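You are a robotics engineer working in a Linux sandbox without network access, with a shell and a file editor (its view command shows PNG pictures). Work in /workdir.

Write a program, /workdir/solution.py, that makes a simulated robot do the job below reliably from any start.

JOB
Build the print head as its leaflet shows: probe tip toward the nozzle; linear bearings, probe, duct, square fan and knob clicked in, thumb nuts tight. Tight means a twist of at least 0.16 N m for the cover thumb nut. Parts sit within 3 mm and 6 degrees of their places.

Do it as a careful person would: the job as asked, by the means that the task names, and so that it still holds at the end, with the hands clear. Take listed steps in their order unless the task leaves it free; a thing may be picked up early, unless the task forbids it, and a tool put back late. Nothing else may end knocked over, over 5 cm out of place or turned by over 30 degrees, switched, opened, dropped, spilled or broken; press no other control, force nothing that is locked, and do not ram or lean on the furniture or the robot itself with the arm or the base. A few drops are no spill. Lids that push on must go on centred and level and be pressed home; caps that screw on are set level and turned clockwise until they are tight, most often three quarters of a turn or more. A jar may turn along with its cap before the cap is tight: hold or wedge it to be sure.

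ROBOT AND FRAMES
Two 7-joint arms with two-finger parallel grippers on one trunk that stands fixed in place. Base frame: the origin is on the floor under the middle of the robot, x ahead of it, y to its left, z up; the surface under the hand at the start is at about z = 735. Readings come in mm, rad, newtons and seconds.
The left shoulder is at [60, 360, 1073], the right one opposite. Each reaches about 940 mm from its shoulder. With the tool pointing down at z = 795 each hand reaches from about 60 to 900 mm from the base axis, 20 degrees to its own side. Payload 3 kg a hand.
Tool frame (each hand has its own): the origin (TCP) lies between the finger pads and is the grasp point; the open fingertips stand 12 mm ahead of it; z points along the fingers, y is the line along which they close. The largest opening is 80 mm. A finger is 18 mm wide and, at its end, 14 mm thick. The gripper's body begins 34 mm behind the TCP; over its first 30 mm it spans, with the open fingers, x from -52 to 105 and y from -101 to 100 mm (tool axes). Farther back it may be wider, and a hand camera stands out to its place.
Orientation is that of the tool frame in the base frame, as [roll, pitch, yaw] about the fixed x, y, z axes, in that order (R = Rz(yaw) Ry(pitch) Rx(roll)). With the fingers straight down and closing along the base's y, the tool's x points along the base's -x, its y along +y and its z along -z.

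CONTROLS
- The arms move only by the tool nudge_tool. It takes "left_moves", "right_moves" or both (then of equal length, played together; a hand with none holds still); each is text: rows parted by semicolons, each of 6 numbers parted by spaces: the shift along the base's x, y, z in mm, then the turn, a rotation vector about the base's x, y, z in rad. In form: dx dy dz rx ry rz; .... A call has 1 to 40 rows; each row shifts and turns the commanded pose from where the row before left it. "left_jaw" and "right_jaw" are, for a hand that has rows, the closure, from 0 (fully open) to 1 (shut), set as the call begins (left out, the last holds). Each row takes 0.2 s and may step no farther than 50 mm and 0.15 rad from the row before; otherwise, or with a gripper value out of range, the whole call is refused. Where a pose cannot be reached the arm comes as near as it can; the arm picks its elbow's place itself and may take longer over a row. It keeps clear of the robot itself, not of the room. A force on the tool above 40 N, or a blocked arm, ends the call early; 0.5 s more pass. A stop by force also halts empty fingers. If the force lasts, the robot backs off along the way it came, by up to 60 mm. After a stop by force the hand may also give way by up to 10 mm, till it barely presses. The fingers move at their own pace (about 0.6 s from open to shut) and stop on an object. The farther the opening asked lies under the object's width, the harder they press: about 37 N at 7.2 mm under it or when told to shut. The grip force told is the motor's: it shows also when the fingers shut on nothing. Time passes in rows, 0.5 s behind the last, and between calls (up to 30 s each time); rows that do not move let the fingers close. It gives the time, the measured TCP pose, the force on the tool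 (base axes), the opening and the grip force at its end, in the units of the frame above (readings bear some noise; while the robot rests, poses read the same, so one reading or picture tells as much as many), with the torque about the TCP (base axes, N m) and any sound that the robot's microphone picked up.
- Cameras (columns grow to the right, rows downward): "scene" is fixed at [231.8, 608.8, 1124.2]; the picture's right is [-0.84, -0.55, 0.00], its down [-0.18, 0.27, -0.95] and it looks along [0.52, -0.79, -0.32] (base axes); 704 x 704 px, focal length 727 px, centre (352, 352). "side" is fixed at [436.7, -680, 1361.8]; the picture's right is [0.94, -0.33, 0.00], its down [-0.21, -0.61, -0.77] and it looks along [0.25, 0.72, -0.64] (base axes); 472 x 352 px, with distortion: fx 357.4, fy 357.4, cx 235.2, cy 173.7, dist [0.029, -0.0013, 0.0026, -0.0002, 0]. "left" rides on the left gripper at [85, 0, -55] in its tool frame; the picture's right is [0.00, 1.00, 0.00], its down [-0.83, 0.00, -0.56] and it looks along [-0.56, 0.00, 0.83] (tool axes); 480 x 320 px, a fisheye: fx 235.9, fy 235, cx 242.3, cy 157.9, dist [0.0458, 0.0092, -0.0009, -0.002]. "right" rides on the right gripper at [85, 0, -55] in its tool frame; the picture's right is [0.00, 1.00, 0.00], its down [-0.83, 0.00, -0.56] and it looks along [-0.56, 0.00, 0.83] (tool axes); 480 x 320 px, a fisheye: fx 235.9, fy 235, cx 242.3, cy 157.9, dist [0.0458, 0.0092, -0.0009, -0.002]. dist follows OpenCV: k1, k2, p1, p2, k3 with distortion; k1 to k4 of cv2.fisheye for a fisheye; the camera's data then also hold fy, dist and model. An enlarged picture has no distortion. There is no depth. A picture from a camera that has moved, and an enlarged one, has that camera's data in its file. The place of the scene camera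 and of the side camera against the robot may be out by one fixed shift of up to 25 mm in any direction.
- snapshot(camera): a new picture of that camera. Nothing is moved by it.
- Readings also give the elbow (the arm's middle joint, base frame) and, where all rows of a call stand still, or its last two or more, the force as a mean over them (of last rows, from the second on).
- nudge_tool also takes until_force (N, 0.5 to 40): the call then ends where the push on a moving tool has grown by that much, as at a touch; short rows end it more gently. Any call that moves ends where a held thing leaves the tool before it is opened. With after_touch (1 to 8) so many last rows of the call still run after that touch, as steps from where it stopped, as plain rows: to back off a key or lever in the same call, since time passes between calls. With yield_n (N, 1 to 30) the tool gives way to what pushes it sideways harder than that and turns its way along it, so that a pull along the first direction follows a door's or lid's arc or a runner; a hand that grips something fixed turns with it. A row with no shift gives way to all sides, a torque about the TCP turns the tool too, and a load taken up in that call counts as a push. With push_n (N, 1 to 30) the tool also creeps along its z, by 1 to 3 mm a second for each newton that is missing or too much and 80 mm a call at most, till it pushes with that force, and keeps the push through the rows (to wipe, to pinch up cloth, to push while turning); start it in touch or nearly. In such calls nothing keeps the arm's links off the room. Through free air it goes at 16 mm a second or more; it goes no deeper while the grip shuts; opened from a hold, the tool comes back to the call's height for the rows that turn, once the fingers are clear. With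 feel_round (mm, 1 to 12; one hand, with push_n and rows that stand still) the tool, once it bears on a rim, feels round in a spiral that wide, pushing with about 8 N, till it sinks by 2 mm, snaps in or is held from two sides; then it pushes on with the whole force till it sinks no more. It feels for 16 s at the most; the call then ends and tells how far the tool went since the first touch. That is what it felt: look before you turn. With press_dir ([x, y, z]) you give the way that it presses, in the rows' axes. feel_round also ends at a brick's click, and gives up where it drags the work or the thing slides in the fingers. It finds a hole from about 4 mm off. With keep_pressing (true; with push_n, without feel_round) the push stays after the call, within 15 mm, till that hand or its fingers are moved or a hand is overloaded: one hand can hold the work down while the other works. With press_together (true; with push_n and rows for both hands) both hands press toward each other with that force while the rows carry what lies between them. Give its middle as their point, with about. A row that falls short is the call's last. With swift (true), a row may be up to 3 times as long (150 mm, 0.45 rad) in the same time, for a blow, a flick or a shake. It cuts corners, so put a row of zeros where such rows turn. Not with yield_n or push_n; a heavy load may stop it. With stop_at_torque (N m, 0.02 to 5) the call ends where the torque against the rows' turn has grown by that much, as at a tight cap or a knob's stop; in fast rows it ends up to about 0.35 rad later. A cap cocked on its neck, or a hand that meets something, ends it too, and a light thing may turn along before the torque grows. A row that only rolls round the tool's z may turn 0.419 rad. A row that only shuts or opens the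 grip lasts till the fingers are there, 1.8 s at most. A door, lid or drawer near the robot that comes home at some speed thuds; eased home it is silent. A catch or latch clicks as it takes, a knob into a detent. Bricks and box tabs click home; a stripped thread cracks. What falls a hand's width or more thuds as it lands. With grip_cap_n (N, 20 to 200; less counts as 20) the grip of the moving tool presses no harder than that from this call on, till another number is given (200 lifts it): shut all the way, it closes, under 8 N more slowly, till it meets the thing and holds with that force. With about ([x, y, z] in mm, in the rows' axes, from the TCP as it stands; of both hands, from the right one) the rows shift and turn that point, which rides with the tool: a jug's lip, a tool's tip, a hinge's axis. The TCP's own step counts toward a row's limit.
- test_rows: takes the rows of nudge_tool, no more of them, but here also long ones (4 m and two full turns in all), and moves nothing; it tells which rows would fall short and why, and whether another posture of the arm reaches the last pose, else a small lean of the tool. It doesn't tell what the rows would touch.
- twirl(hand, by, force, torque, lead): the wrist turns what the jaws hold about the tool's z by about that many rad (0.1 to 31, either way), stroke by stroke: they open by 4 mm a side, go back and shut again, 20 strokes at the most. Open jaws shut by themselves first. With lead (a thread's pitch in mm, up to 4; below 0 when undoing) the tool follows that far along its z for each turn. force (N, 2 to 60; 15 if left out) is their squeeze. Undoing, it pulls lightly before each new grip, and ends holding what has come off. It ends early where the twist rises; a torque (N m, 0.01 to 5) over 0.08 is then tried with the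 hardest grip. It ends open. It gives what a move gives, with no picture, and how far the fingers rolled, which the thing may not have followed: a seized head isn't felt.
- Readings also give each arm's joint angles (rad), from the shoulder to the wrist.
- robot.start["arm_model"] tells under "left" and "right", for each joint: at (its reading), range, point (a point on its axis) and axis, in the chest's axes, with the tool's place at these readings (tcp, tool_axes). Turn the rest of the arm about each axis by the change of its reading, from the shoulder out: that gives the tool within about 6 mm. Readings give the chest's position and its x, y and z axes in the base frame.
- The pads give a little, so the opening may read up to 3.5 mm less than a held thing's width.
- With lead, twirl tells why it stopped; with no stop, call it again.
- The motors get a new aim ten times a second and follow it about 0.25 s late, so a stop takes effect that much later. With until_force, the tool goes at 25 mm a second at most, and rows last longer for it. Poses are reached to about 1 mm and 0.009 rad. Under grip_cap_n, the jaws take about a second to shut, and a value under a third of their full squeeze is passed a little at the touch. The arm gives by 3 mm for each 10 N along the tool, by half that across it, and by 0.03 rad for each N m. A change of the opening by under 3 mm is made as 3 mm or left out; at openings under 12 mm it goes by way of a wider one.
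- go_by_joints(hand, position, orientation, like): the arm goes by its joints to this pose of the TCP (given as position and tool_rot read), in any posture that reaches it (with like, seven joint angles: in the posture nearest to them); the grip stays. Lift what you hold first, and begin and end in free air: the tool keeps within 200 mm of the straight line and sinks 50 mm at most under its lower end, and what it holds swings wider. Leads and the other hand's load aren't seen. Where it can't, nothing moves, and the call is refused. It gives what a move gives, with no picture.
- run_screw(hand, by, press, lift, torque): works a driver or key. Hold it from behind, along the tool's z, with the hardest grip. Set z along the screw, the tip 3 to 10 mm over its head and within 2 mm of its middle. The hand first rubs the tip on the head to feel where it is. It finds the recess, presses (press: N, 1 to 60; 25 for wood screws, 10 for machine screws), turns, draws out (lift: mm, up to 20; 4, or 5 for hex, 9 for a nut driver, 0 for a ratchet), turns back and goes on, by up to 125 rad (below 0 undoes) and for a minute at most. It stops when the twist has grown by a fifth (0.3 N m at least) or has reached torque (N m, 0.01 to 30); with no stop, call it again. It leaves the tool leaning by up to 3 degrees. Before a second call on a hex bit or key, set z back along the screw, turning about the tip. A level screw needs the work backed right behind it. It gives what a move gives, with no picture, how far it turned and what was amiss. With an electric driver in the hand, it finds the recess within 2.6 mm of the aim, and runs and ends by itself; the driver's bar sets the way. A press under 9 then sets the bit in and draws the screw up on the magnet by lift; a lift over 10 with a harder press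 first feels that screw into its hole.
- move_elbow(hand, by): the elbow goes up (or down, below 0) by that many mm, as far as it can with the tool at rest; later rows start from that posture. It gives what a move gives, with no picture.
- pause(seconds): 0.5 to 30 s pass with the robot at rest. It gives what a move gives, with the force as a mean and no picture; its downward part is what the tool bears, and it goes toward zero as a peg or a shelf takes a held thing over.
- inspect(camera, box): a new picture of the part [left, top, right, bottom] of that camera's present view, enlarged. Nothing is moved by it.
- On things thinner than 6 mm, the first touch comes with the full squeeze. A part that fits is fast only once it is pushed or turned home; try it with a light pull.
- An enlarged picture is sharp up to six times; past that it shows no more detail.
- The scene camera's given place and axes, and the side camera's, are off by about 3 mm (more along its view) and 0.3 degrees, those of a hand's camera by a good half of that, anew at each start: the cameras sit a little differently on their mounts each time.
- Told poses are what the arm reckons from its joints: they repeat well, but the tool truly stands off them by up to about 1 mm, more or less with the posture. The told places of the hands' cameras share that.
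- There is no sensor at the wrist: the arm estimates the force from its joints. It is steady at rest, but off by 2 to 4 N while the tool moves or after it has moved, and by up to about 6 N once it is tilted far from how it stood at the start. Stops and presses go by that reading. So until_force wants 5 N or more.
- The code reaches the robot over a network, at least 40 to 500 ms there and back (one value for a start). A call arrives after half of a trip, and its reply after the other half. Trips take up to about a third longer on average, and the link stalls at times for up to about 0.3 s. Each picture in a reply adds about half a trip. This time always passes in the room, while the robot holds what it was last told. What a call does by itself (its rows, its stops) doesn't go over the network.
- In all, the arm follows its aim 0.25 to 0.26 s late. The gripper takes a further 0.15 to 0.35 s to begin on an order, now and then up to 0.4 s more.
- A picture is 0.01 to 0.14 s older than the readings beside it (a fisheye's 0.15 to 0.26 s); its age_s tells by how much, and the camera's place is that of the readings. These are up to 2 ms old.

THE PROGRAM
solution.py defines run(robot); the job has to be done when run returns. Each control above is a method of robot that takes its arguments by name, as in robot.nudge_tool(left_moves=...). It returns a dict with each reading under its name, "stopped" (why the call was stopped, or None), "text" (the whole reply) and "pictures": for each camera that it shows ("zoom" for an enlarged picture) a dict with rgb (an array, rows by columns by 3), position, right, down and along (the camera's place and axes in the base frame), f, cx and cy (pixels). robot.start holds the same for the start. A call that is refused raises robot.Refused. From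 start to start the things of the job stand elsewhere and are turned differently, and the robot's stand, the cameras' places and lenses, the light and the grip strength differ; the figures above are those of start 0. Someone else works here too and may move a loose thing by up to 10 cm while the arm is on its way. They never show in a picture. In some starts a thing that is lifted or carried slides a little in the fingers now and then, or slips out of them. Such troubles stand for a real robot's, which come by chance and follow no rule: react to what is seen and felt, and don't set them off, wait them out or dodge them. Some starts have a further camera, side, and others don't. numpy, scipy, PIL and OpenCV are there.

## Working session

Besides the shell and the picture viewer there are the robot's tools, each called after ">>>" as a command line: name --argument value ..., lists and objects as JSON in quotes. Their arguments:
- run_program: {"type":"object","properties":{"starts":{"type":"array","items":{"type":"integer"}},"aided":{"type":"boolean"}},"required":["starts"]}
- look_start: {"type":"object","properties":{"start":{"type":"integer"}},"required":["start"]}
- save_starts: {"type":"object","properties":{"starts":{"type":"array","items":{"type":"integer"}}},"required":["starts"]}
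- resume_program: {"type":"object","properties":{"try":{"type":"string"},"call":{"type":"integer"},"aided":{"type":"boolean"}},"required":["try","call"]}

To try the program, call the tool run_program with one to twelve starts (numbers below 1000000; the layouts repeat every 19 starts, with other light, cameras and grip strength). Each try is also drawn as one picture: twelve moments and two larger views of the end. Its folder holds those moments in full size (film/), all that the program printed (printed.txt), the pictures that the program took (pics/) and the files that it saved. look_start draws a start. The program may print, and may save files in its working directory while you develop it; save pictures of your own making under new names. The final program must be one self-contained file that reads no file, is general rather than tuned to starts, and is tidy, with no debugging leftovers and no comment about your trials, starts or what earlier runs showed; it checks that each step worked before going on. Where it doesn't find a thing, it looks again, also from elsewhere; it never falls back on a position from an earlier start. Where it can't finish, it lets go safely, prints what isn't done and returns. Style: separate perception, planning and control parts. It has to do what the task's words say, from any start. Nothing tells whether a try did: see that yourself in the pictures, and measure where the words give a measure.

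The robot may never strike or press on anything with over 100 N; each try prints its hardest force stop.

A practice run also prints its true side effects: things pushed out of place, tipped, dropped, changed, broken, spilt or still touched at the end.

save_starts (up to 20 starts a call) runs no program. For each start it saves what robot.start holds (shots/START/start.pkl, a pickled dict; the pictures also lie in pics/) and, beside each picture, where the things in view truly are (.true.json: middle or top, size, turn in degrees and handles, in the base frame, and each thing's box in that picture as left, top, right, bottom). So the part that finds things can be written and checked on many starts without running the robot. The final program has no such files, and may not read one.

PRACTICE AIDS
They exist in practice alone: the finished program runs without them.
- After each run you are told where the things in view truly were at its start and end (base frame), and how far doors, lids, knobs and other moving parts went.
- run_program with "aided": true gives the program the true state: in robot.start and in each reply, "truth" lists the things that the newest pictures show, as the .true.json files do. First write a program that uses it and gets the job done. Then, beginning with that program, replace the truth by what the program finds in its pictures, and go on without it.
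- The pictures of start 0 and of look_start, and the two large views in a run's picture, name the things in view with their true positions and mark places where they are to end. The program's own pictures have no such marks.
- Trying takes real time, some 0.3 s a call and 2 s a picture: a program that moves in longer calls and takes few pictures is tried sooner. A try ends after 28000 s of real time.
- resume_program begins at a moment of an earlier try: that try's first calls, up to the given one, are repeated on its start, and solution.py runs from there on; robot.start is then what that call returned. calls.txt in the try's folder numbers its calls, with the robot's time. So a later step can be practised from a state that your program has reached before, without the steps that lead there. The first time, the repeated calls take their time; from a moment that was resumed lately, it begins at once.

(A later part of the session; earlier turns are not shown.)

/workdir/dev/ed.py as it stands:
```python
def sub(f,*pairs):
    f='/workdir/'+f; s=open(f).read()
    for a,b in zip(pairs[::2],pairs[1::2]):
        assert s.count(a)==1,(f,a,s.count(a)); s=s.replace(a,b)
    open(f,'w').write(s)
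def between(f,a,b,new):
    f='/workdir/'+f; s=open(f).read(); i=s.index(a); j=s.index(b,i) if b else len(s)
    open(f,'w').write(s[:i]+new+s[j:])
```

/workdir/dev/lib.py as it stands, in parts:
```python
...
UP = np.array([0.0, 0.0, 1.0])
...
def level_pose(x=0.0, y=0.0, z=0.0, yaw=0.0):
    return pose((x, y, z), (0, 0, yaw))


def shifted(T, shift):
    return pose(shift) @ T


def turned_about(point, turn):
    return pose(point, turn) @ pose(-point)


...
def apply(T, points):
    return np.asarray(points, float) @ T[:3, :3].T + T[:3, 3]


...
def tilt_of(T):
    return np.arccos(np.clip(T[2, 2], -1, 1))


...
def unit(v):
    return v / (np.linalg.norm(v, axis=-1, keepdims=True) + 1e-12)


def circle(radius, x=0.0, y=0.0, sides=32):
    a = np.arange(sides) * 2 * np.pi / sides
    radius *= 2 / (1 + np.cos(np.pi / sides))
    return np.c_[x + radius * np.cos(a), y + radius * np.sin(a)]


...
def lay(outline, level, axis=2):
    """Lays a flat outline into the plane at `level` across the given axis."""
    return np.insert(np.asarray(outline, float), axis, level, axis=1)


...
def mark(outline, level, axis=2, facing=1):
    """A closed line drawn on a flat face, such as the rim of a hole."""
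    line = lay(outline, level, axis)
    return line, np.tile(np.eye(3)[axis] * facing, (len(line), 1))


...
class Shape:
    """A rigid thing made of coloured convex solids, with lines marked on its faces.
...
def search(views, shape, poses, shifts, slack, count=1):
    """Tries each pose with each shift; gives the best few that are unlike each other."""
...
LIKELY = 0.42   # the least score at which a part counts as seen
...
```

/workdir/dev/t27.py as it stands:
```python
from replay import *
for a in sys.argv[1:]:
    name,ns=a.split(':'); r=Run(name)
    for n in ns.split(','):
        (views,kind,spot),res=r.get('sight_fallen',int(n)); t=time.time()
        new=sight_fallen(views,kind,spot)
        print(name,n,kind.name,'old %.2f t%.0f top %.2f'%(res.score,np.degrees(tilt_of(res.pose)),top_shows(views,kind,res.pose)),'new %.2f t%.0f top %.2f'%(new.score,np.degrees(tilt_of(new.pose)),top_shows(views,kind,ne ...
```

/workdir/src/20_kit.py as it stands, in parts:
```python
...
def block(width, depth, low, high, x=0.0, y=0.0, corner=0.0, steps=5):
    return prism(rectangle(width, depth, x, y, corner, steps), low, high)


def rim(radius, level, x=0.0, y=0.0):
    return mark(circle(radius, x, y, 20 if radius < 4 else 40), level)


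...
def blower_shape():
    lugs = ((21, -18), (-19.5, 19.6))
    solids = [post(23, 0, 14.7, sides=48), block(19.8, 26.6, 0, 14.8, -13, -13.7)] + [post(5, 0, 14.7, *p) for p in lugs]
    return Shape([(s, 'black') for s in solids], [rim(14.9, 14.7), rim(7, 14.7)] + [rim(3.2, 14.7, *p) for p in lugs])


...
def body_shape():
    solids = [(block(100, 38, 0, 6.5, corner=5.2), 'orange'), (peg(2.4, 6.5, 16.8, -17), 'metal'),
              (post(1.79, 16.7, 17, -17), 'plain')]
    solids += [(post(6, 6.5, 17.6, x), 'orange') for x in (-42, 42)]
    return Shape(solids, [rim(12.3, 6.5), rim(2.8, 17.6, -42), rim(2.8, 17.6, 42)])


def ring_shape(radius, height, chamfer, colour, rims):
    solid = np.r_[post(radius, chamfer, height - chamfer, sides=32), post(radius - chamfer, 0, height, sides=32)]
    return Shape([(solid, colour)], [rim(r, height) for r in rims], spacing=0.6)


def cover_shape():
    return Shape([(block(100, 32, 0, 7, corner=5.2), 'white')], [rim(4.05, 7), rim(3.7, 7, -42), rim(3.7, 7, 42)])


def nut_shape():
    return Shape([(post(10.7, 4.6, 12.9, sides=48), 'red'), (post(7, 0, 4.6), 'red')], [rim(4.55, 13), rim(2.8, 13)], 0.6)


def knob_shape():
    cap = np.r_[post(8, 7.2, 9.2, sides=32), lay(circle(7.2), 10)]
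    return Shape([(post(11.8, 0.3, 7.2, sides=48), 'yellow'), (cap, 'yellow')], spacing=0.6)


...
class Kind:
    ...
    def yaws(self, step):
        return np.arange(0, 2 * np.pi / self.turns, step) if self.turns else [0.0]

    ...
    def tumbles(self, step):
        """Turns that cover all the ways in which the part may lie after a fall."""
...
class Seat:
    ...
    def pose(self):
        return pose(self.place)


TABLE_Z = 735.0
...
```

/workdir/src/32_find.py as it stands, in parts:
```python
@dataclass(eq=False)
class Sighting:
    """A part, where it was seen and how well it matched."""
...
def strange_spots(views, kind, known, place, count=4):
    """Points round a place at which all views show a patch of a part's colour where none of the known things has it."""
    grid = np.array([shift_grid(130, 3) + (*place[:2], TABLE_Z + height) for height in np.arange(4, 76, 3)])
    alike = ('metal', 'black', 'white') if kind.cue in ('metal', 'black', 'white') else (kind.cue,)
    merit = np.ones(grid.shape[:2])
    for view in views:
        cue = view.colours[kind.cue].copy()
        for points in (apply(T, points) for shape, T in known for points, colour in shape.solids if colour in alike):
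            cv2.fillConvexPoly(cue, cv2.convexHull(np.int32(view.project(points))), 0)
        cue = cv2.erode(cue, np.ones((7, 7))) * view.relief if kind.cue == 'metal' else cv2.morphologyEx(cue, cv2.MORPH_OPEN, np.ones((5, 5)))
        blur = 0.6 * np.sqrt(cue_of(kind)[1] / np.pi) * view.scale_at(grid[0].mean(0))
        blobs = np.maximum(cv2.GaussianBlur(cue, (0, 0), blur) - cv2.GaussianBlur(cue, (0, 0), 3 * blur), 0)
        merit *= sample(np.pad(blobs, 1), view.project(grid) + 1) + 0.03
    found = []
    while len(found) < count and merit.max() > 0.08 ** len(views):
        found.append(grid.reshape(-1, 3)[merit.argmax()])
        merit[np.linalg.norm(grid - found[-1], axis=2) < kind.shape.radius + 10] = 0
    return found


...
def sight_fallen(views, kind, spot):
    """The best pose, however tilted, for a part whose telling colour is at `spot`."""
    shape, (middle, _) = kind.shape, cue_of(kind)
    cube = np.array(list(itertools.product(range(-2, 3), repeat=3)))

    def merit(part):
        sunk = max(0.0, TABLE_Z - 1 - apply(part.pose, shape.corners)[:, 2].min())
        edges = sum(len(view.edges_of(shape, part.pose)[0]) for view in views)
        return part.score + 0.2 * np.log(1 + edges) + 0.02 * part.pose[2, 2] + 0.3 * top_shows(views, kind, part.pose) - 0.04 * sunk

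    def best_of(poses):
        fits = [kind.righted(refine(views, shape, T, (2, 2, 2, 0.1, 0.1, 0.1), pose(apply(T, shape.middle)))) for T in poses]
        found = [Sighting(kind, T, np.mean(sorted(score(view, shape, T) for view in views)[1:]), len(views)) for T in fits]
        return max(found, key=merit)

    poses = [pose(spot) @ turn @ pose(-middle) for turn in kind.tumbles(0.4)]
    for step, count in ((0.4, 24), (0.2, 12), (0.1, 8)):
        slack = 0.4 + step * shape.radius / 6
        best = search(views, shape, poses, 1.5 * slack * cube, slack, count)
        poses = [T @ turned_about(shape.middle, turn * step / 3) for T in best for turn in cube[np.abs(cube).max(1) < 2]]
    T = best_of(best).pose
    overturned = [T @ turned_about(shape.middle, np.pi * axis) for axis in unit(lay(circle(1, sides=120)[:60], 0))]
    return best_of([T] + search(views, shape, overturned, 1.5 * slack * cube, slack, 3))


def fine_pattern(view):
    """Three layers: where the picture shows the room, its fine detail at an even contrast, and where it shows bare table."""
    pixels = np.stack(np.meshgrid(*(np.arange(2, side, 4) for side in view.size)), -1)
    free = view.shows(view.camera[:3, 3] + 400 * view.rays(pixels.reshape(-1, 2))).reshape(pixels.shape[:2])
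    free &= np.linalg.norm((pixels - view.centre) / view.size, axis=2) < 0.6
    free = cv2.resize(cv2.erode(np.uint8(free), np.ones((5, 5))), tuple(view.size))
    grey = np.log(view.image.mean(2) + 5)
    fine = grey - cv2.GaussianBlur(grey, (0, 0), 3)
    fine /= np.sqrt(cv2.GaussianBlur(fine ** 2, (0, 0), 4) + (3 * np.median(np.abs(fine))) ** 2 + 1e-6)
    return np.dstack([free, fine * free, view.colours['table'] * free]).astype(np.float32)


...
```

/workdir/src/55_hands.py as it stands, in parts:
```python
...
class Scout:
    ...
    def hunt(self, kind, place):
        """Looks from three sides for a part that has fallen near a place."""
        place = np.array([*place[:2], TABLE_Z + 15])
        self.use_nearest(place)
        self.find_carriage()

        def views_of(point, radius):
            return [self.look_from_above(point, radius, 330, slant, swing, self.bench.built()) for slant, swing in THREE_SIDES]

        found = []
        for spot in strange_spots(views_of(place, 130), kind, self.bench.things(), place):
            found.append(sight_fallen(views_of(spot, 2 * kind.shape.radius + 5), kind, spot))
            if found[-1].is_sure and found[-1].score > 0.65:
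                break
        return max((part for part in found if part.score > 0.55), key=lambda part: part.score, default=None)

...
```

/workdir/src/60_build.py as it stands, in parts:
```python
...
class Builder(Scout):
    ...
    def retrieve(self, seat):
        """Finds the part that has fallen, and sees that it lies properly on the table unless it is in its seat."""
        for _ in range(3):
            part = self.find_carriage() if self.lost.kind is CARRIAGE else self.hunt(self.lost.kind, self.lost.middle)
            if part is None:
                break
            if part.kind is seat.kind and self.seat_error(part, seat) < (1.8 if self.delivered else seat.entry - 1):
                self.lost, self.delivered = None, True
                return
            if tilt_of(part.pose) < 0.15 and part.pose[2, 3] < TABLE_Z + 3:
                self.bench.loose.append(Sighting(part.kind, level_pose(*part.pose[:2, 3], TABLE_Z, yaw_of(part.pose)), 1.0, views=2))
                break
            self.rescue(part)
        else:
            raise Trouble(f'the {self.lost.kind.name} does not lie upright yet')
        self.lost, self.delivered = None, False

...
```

View /workdir/pics/a.png

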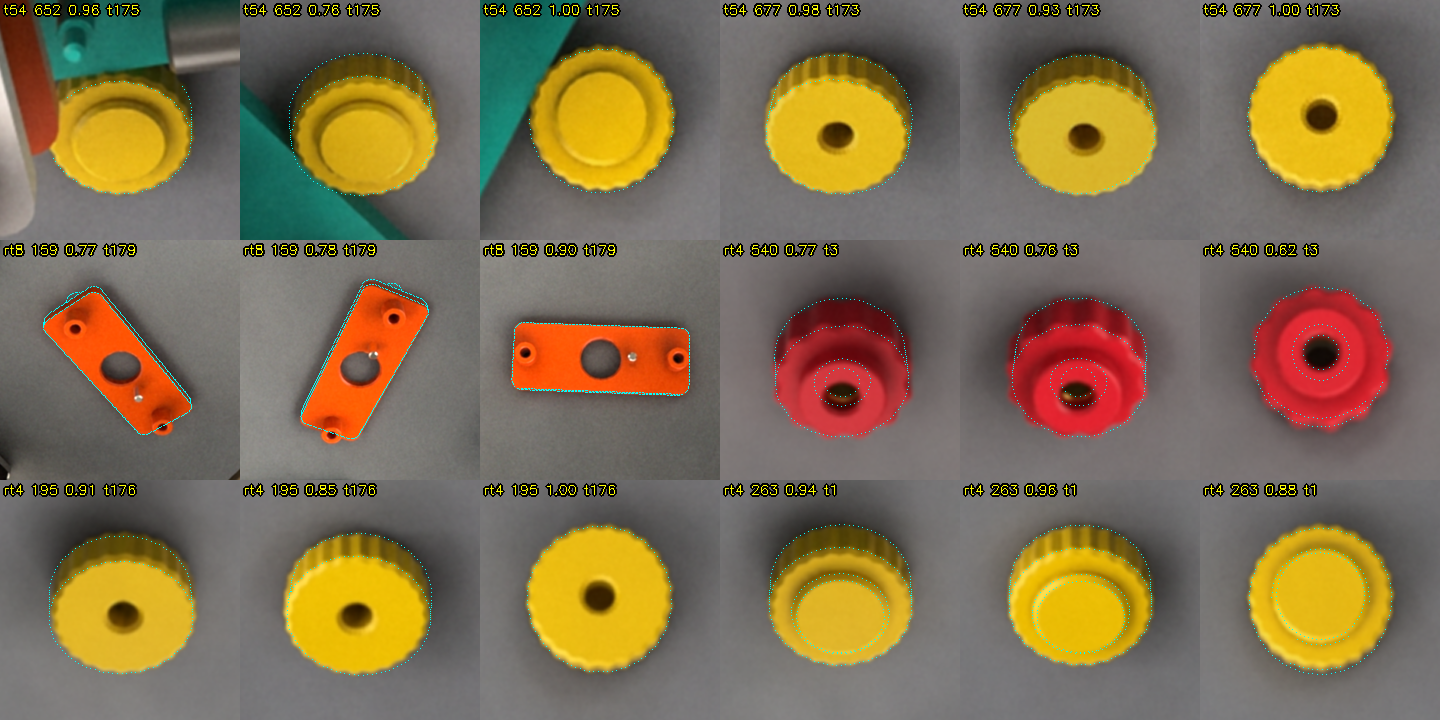

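```bash
cd /workdir/dev && grep -n "^def rim" -A3 ../src/20_kit.py && python3 - <<'E'
from ed import *
sub('src/20_kit.py',"def rim(","""def hole_below(radius, x=0.0, y=0.0):
    return mark(circle(radius, x, y), 0, facing=-1)


def rim(""",
"[rim(3.2, 14.7, *p) for p in lugs])","[rim(3.2, 14.7, *p) for p in lugs] + [hole_below(3.2, *p) for p in lugs])",
"    return Shape(solids, [rim(12.3, 6.5), rim(2.8, 17.6, -42), rim(2.8, 17.6, 42)])",
"    return Shape(solids, [rim(12.3, 6.5), hole_below(12.3)] + [line for x in (-42, 42) for line in (rim(2.8, 17.6, x), hole_below(2.8, x))])",
"[rim(r, height) for r in rims], spacing","[rim(r, height) for r in rims] + [hole_below(r) for r in rims], spacing",
"    return Shape([(block(100, 32, 0, 7, corner=5.2), 'white')], [rim(4.05, 7), rim(3.7, 7, -42), rim(3.7, 7, 42)])",
"    holes = ((4.05, 0), (3.7, -42), (3.7, 42))\n    return Shape([(block(100, 32, 0, 7, corner=5.2), 'white')], [line for r, x in holes for line in (rim(r, 7, x), hole_below(r, x))])",
"[rim(4.55, 13), rim(2.8, 13)], 0.6)","[rim(4.55, 13), rim(2.8, 13), hole_below(2.8)], 0.6)",
"(cap, 'yellow')], spacing=0.6)","(cap, 'yellow')], [hole_below(2.7)], 0.6)")
between('src/32_find.py',"    poses = [pose(spot) @ turn @ pose(-middle) for turn in kind.tumbles","def fine_pattern","""    def narrowed(poses, stages):
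        for step, count in stages:
            slack = 0.4 + step * shape.radius / 6
            best = search(views, shape, [shifted(T, sunk(T) * UP) for T in poses], 1.5 * slack * cube, slack, count)
            poses = [T @ turned_about(shape.middle, turn * step / 3) for T in best for turn in cube[np.abs(cube).max(1) < 2]]
        return best

    tumbled = [pose(spot) @ turn @ pose(-middle) for turn in kind.tumbles(0.4)]
    level = [level_pose(*spot, yaw) @ pose(-middle) for yaw in kind.yaws(0.1)]
    T = best_of(narrowed(tumbled, ((0.4, 24), (0.2, 12), (0.1, 6))) + narrowed(level, ((0.5, 4), (0.2, 3), (0.1, 2)))).pose
    overturned = [T @ turned_about(middle, np.pi * axis) for axis in unit(lay(circle(1, sides=120)[:60], 0))]
    return best_of([T] + narrowed(overturned, ((0.3, 4), (0.2, 3), (0.1, 2))))


""")
sub('src/32_find.py',"""    def merit(part):
        sunk = max(0.0, TABLE_Z - 1 - apply(part.pose, shape.corners)[:, 2].min())
""","""    def sunk(T):
        return max(0.0, TABLE_Z - 1 - apply(T, shape.corners)[:, 2].min())

    def merit(part):
"""," - 0.04 * sunk\n"," - 0.04 * sunk(part.pose)\n")
E
cd ..; dev/build.sh dev/x_log.py; cd dev
(python3 t27.py 031_start8:103,131,159,187 031_start4:416,431,523,540 027_start41:421 026_start11:242 026_start2:421 026_start10:316 029_start7:385,468,769,794 > /tmp/a.txt &  python3 t27.py 030_start4:433,543,195,239,263 027_start54:652,677 027_start56:540,565,595 026_start12:167 029_start3:345,510,535 027_start55:91,263 027_start38:90 > /tmp/b.txt; wait; cat /tmp/a.txt /tmp/b.txt | sed 's/ top [-0-9.]*//g; s/_start/ /')
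```

```text
19:def rim(radius, level, x=0.0, y=0.0):
20-    return mark(circle(radius, x, y, 20 if radius < 4 else 40), level)
21-
22-
031 8 103 extruder body old 0.90 t180 new 0.89 t0 z 732 743
031 8 131 extruder body old 0.88 t100 new 0.89 t100 z 784 784
031 8 159 extruder body old 0.84 t179 new 0.90 t0 z 731 743
031 8 187 extruder body old 0.91 t140 new 0.88 t140 z 745 745
031 4 416 extruder body old 0.89 t176 new 0.91 t2 z 733 744
031 4 431 extruder body old 0.91 t3 new 0.90 t1 z 742 744
031 4 523 thumb nut old 0.84 t179 new 0.88 t178 z 742 741
031 4 540 thumb nut old 0.77 t3 new 0.83 t178 z 737 742
027 41 421 thumb nut old 0.86 t1 new 0.81 t1 z 741 741
026 11 242 duct old 0.87 t1 new 0.87 t1 z 754 754
026 2 421 cover old 0.79 t1 new 0.88 t1 z 739 741
026 10 316 idler wheel old 0.96 t4 new 0.95 t0 z 740 740
029 7 385 blower old 0.76 t89 new 0.82 t89 z 762 760
029 7 468 blower old 0.69 t180 new 0.80 t0 z 743 742
029 7 769 drive gear old 0.90 t90 new 0.89 t90 z 742 742
029 7 794 drive gear old 0.87 t2 new 0.87 t2 z 742 742
030 4 433 extruder body old 0.90 t179 new 0.85 t179 z 745 745
030 4 543 extruder body old 0.93 t179 new 0.94 t179 z 744 744
030 4 195 knob old 0.96 t176 new 0.99 t179 z 741 740
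030 4 239 knob old 0.94 t92 new 0.90 t92 z 748 748
030 4 263 knob old 0.95 t1 new 0.95 t1 z 741 741
027 54 652 knob old 0.98 t175 new 0.87 t5 z 738 741
027 54 677 knob old 0.99 t173 new 0.98 t179 z 740 739
027 56 540 thumb nut old 0.84 t178 new 0.83 t178 z 742 742
027 56 565 thumb nut old 0.85 t1 new 0.83 t3 z 741 741
027 56 595 thumb nut old 0.80 t7 new 0.76 t9 z 740 740
026 12 167 duct old 0.89 t89 new 0.85 t88 z 744 743
029 3 345 duct old 0.84 t168 new 0.83 t167 z 742 742
029 3 510 duct old 0.89 t1 new 0.89 t1 z 747 747
029 3 535 square fan old 0.86 t180 new 0.82 t0 z 740 740
027 55 91 probe old 0.59 t7 new 0.55 t3 z 743 741
027 55 263 hot end old 0.88 t1 new 0.89 t1 z 745 745
027 38 90 bearing old 0.90 t2 new 0.90 t2 z 743 743
```

```bash
cd /workdir/dev && python3 - <<'E'
from ed import *
between('src/20_kit.py',"def hole_below","def rim(","")
sub('src/20_kit.py',"    return mark(circle(radius, x, y, 20 if radius < 4 else 40), level)","""    \"\"\"A circle on a face that looks up or, at level 0, on the underside.\"\"\"
    return mark(circle(radius, x, y, 20 if radius < 4 else 40), level, facing=1 if level else -1)""",
"[rim(3.2, 14.7, *p) for p in lugs] + [hole_below(3.2, *p) for p in lugs])","[rim(3.2, z, *p) for p in lugs for z in (0, 14.7)])",
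"[rim(12.3, 6.5), hole_below(12.3)] + [line for x in (-42, 42) for line in (rim(2.8, 17.6, x), hole_below(2.8, x))]","[rim(12.3, 6.5), rim(12.3, 0)] + [rim(2.8, z, x) for x in (-42, 42) for z in (0, 17.6)]",
"[rim(r, height) for r in rims] + [hole_below(r) for r in rims]","[rim(r, z) for r in rims for z in (0, height)]",
"[line for r, x in holes for line in (rim(r, 7, x), hole_below(r, x))]","[rim(r, z, x) for r, x in holes for z in (0, 7)]",
"hole_below(2.8)]","rim(2.8, 0)]","hole_below(2.7)","rim(2.7, 0)")
sub('src/32_find.py',"    alike = ('metal', 'black', 'white') if kind.cue in ('metal', 'black', 'white') else (kind.cue,)","    alike = GREYS if kind.cue in GREYS else (kind.cue,)",
"@dataclass(eq=False)\nclass Sighting:","GREYS = ('metal', 'black', 'white')\n\n\n@dataclass(eq=False)\nclass Sighting:")
sub('src/55_hands.py',"        return max((part for part in found if part.score > 0.55), key","        least = 0.55 if kind.cue in GREYS else LIKELY\n        return max((part for part in found if part.score > least), key")
sub('src/60_build.py',"if tilt_of(part.pose) < 0.15 and part.pose[2, 3]","if tilt_of(part.pose) < 0.1 + 2 / part.kind.shape.radius and part.pose[2, 3]")
E
cd ..; grep -c hole_below src/*.py | grep -v ":0"; dev/build.sh dev/x_log.py; cd dev; python3 t27.py 027_start54:677; cp -r ../src ../src_032
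```

```text
027_start54 677 knob old 0.99 t173 top 0.00 new 0.98 t178 top 0.00 z 740 739
```

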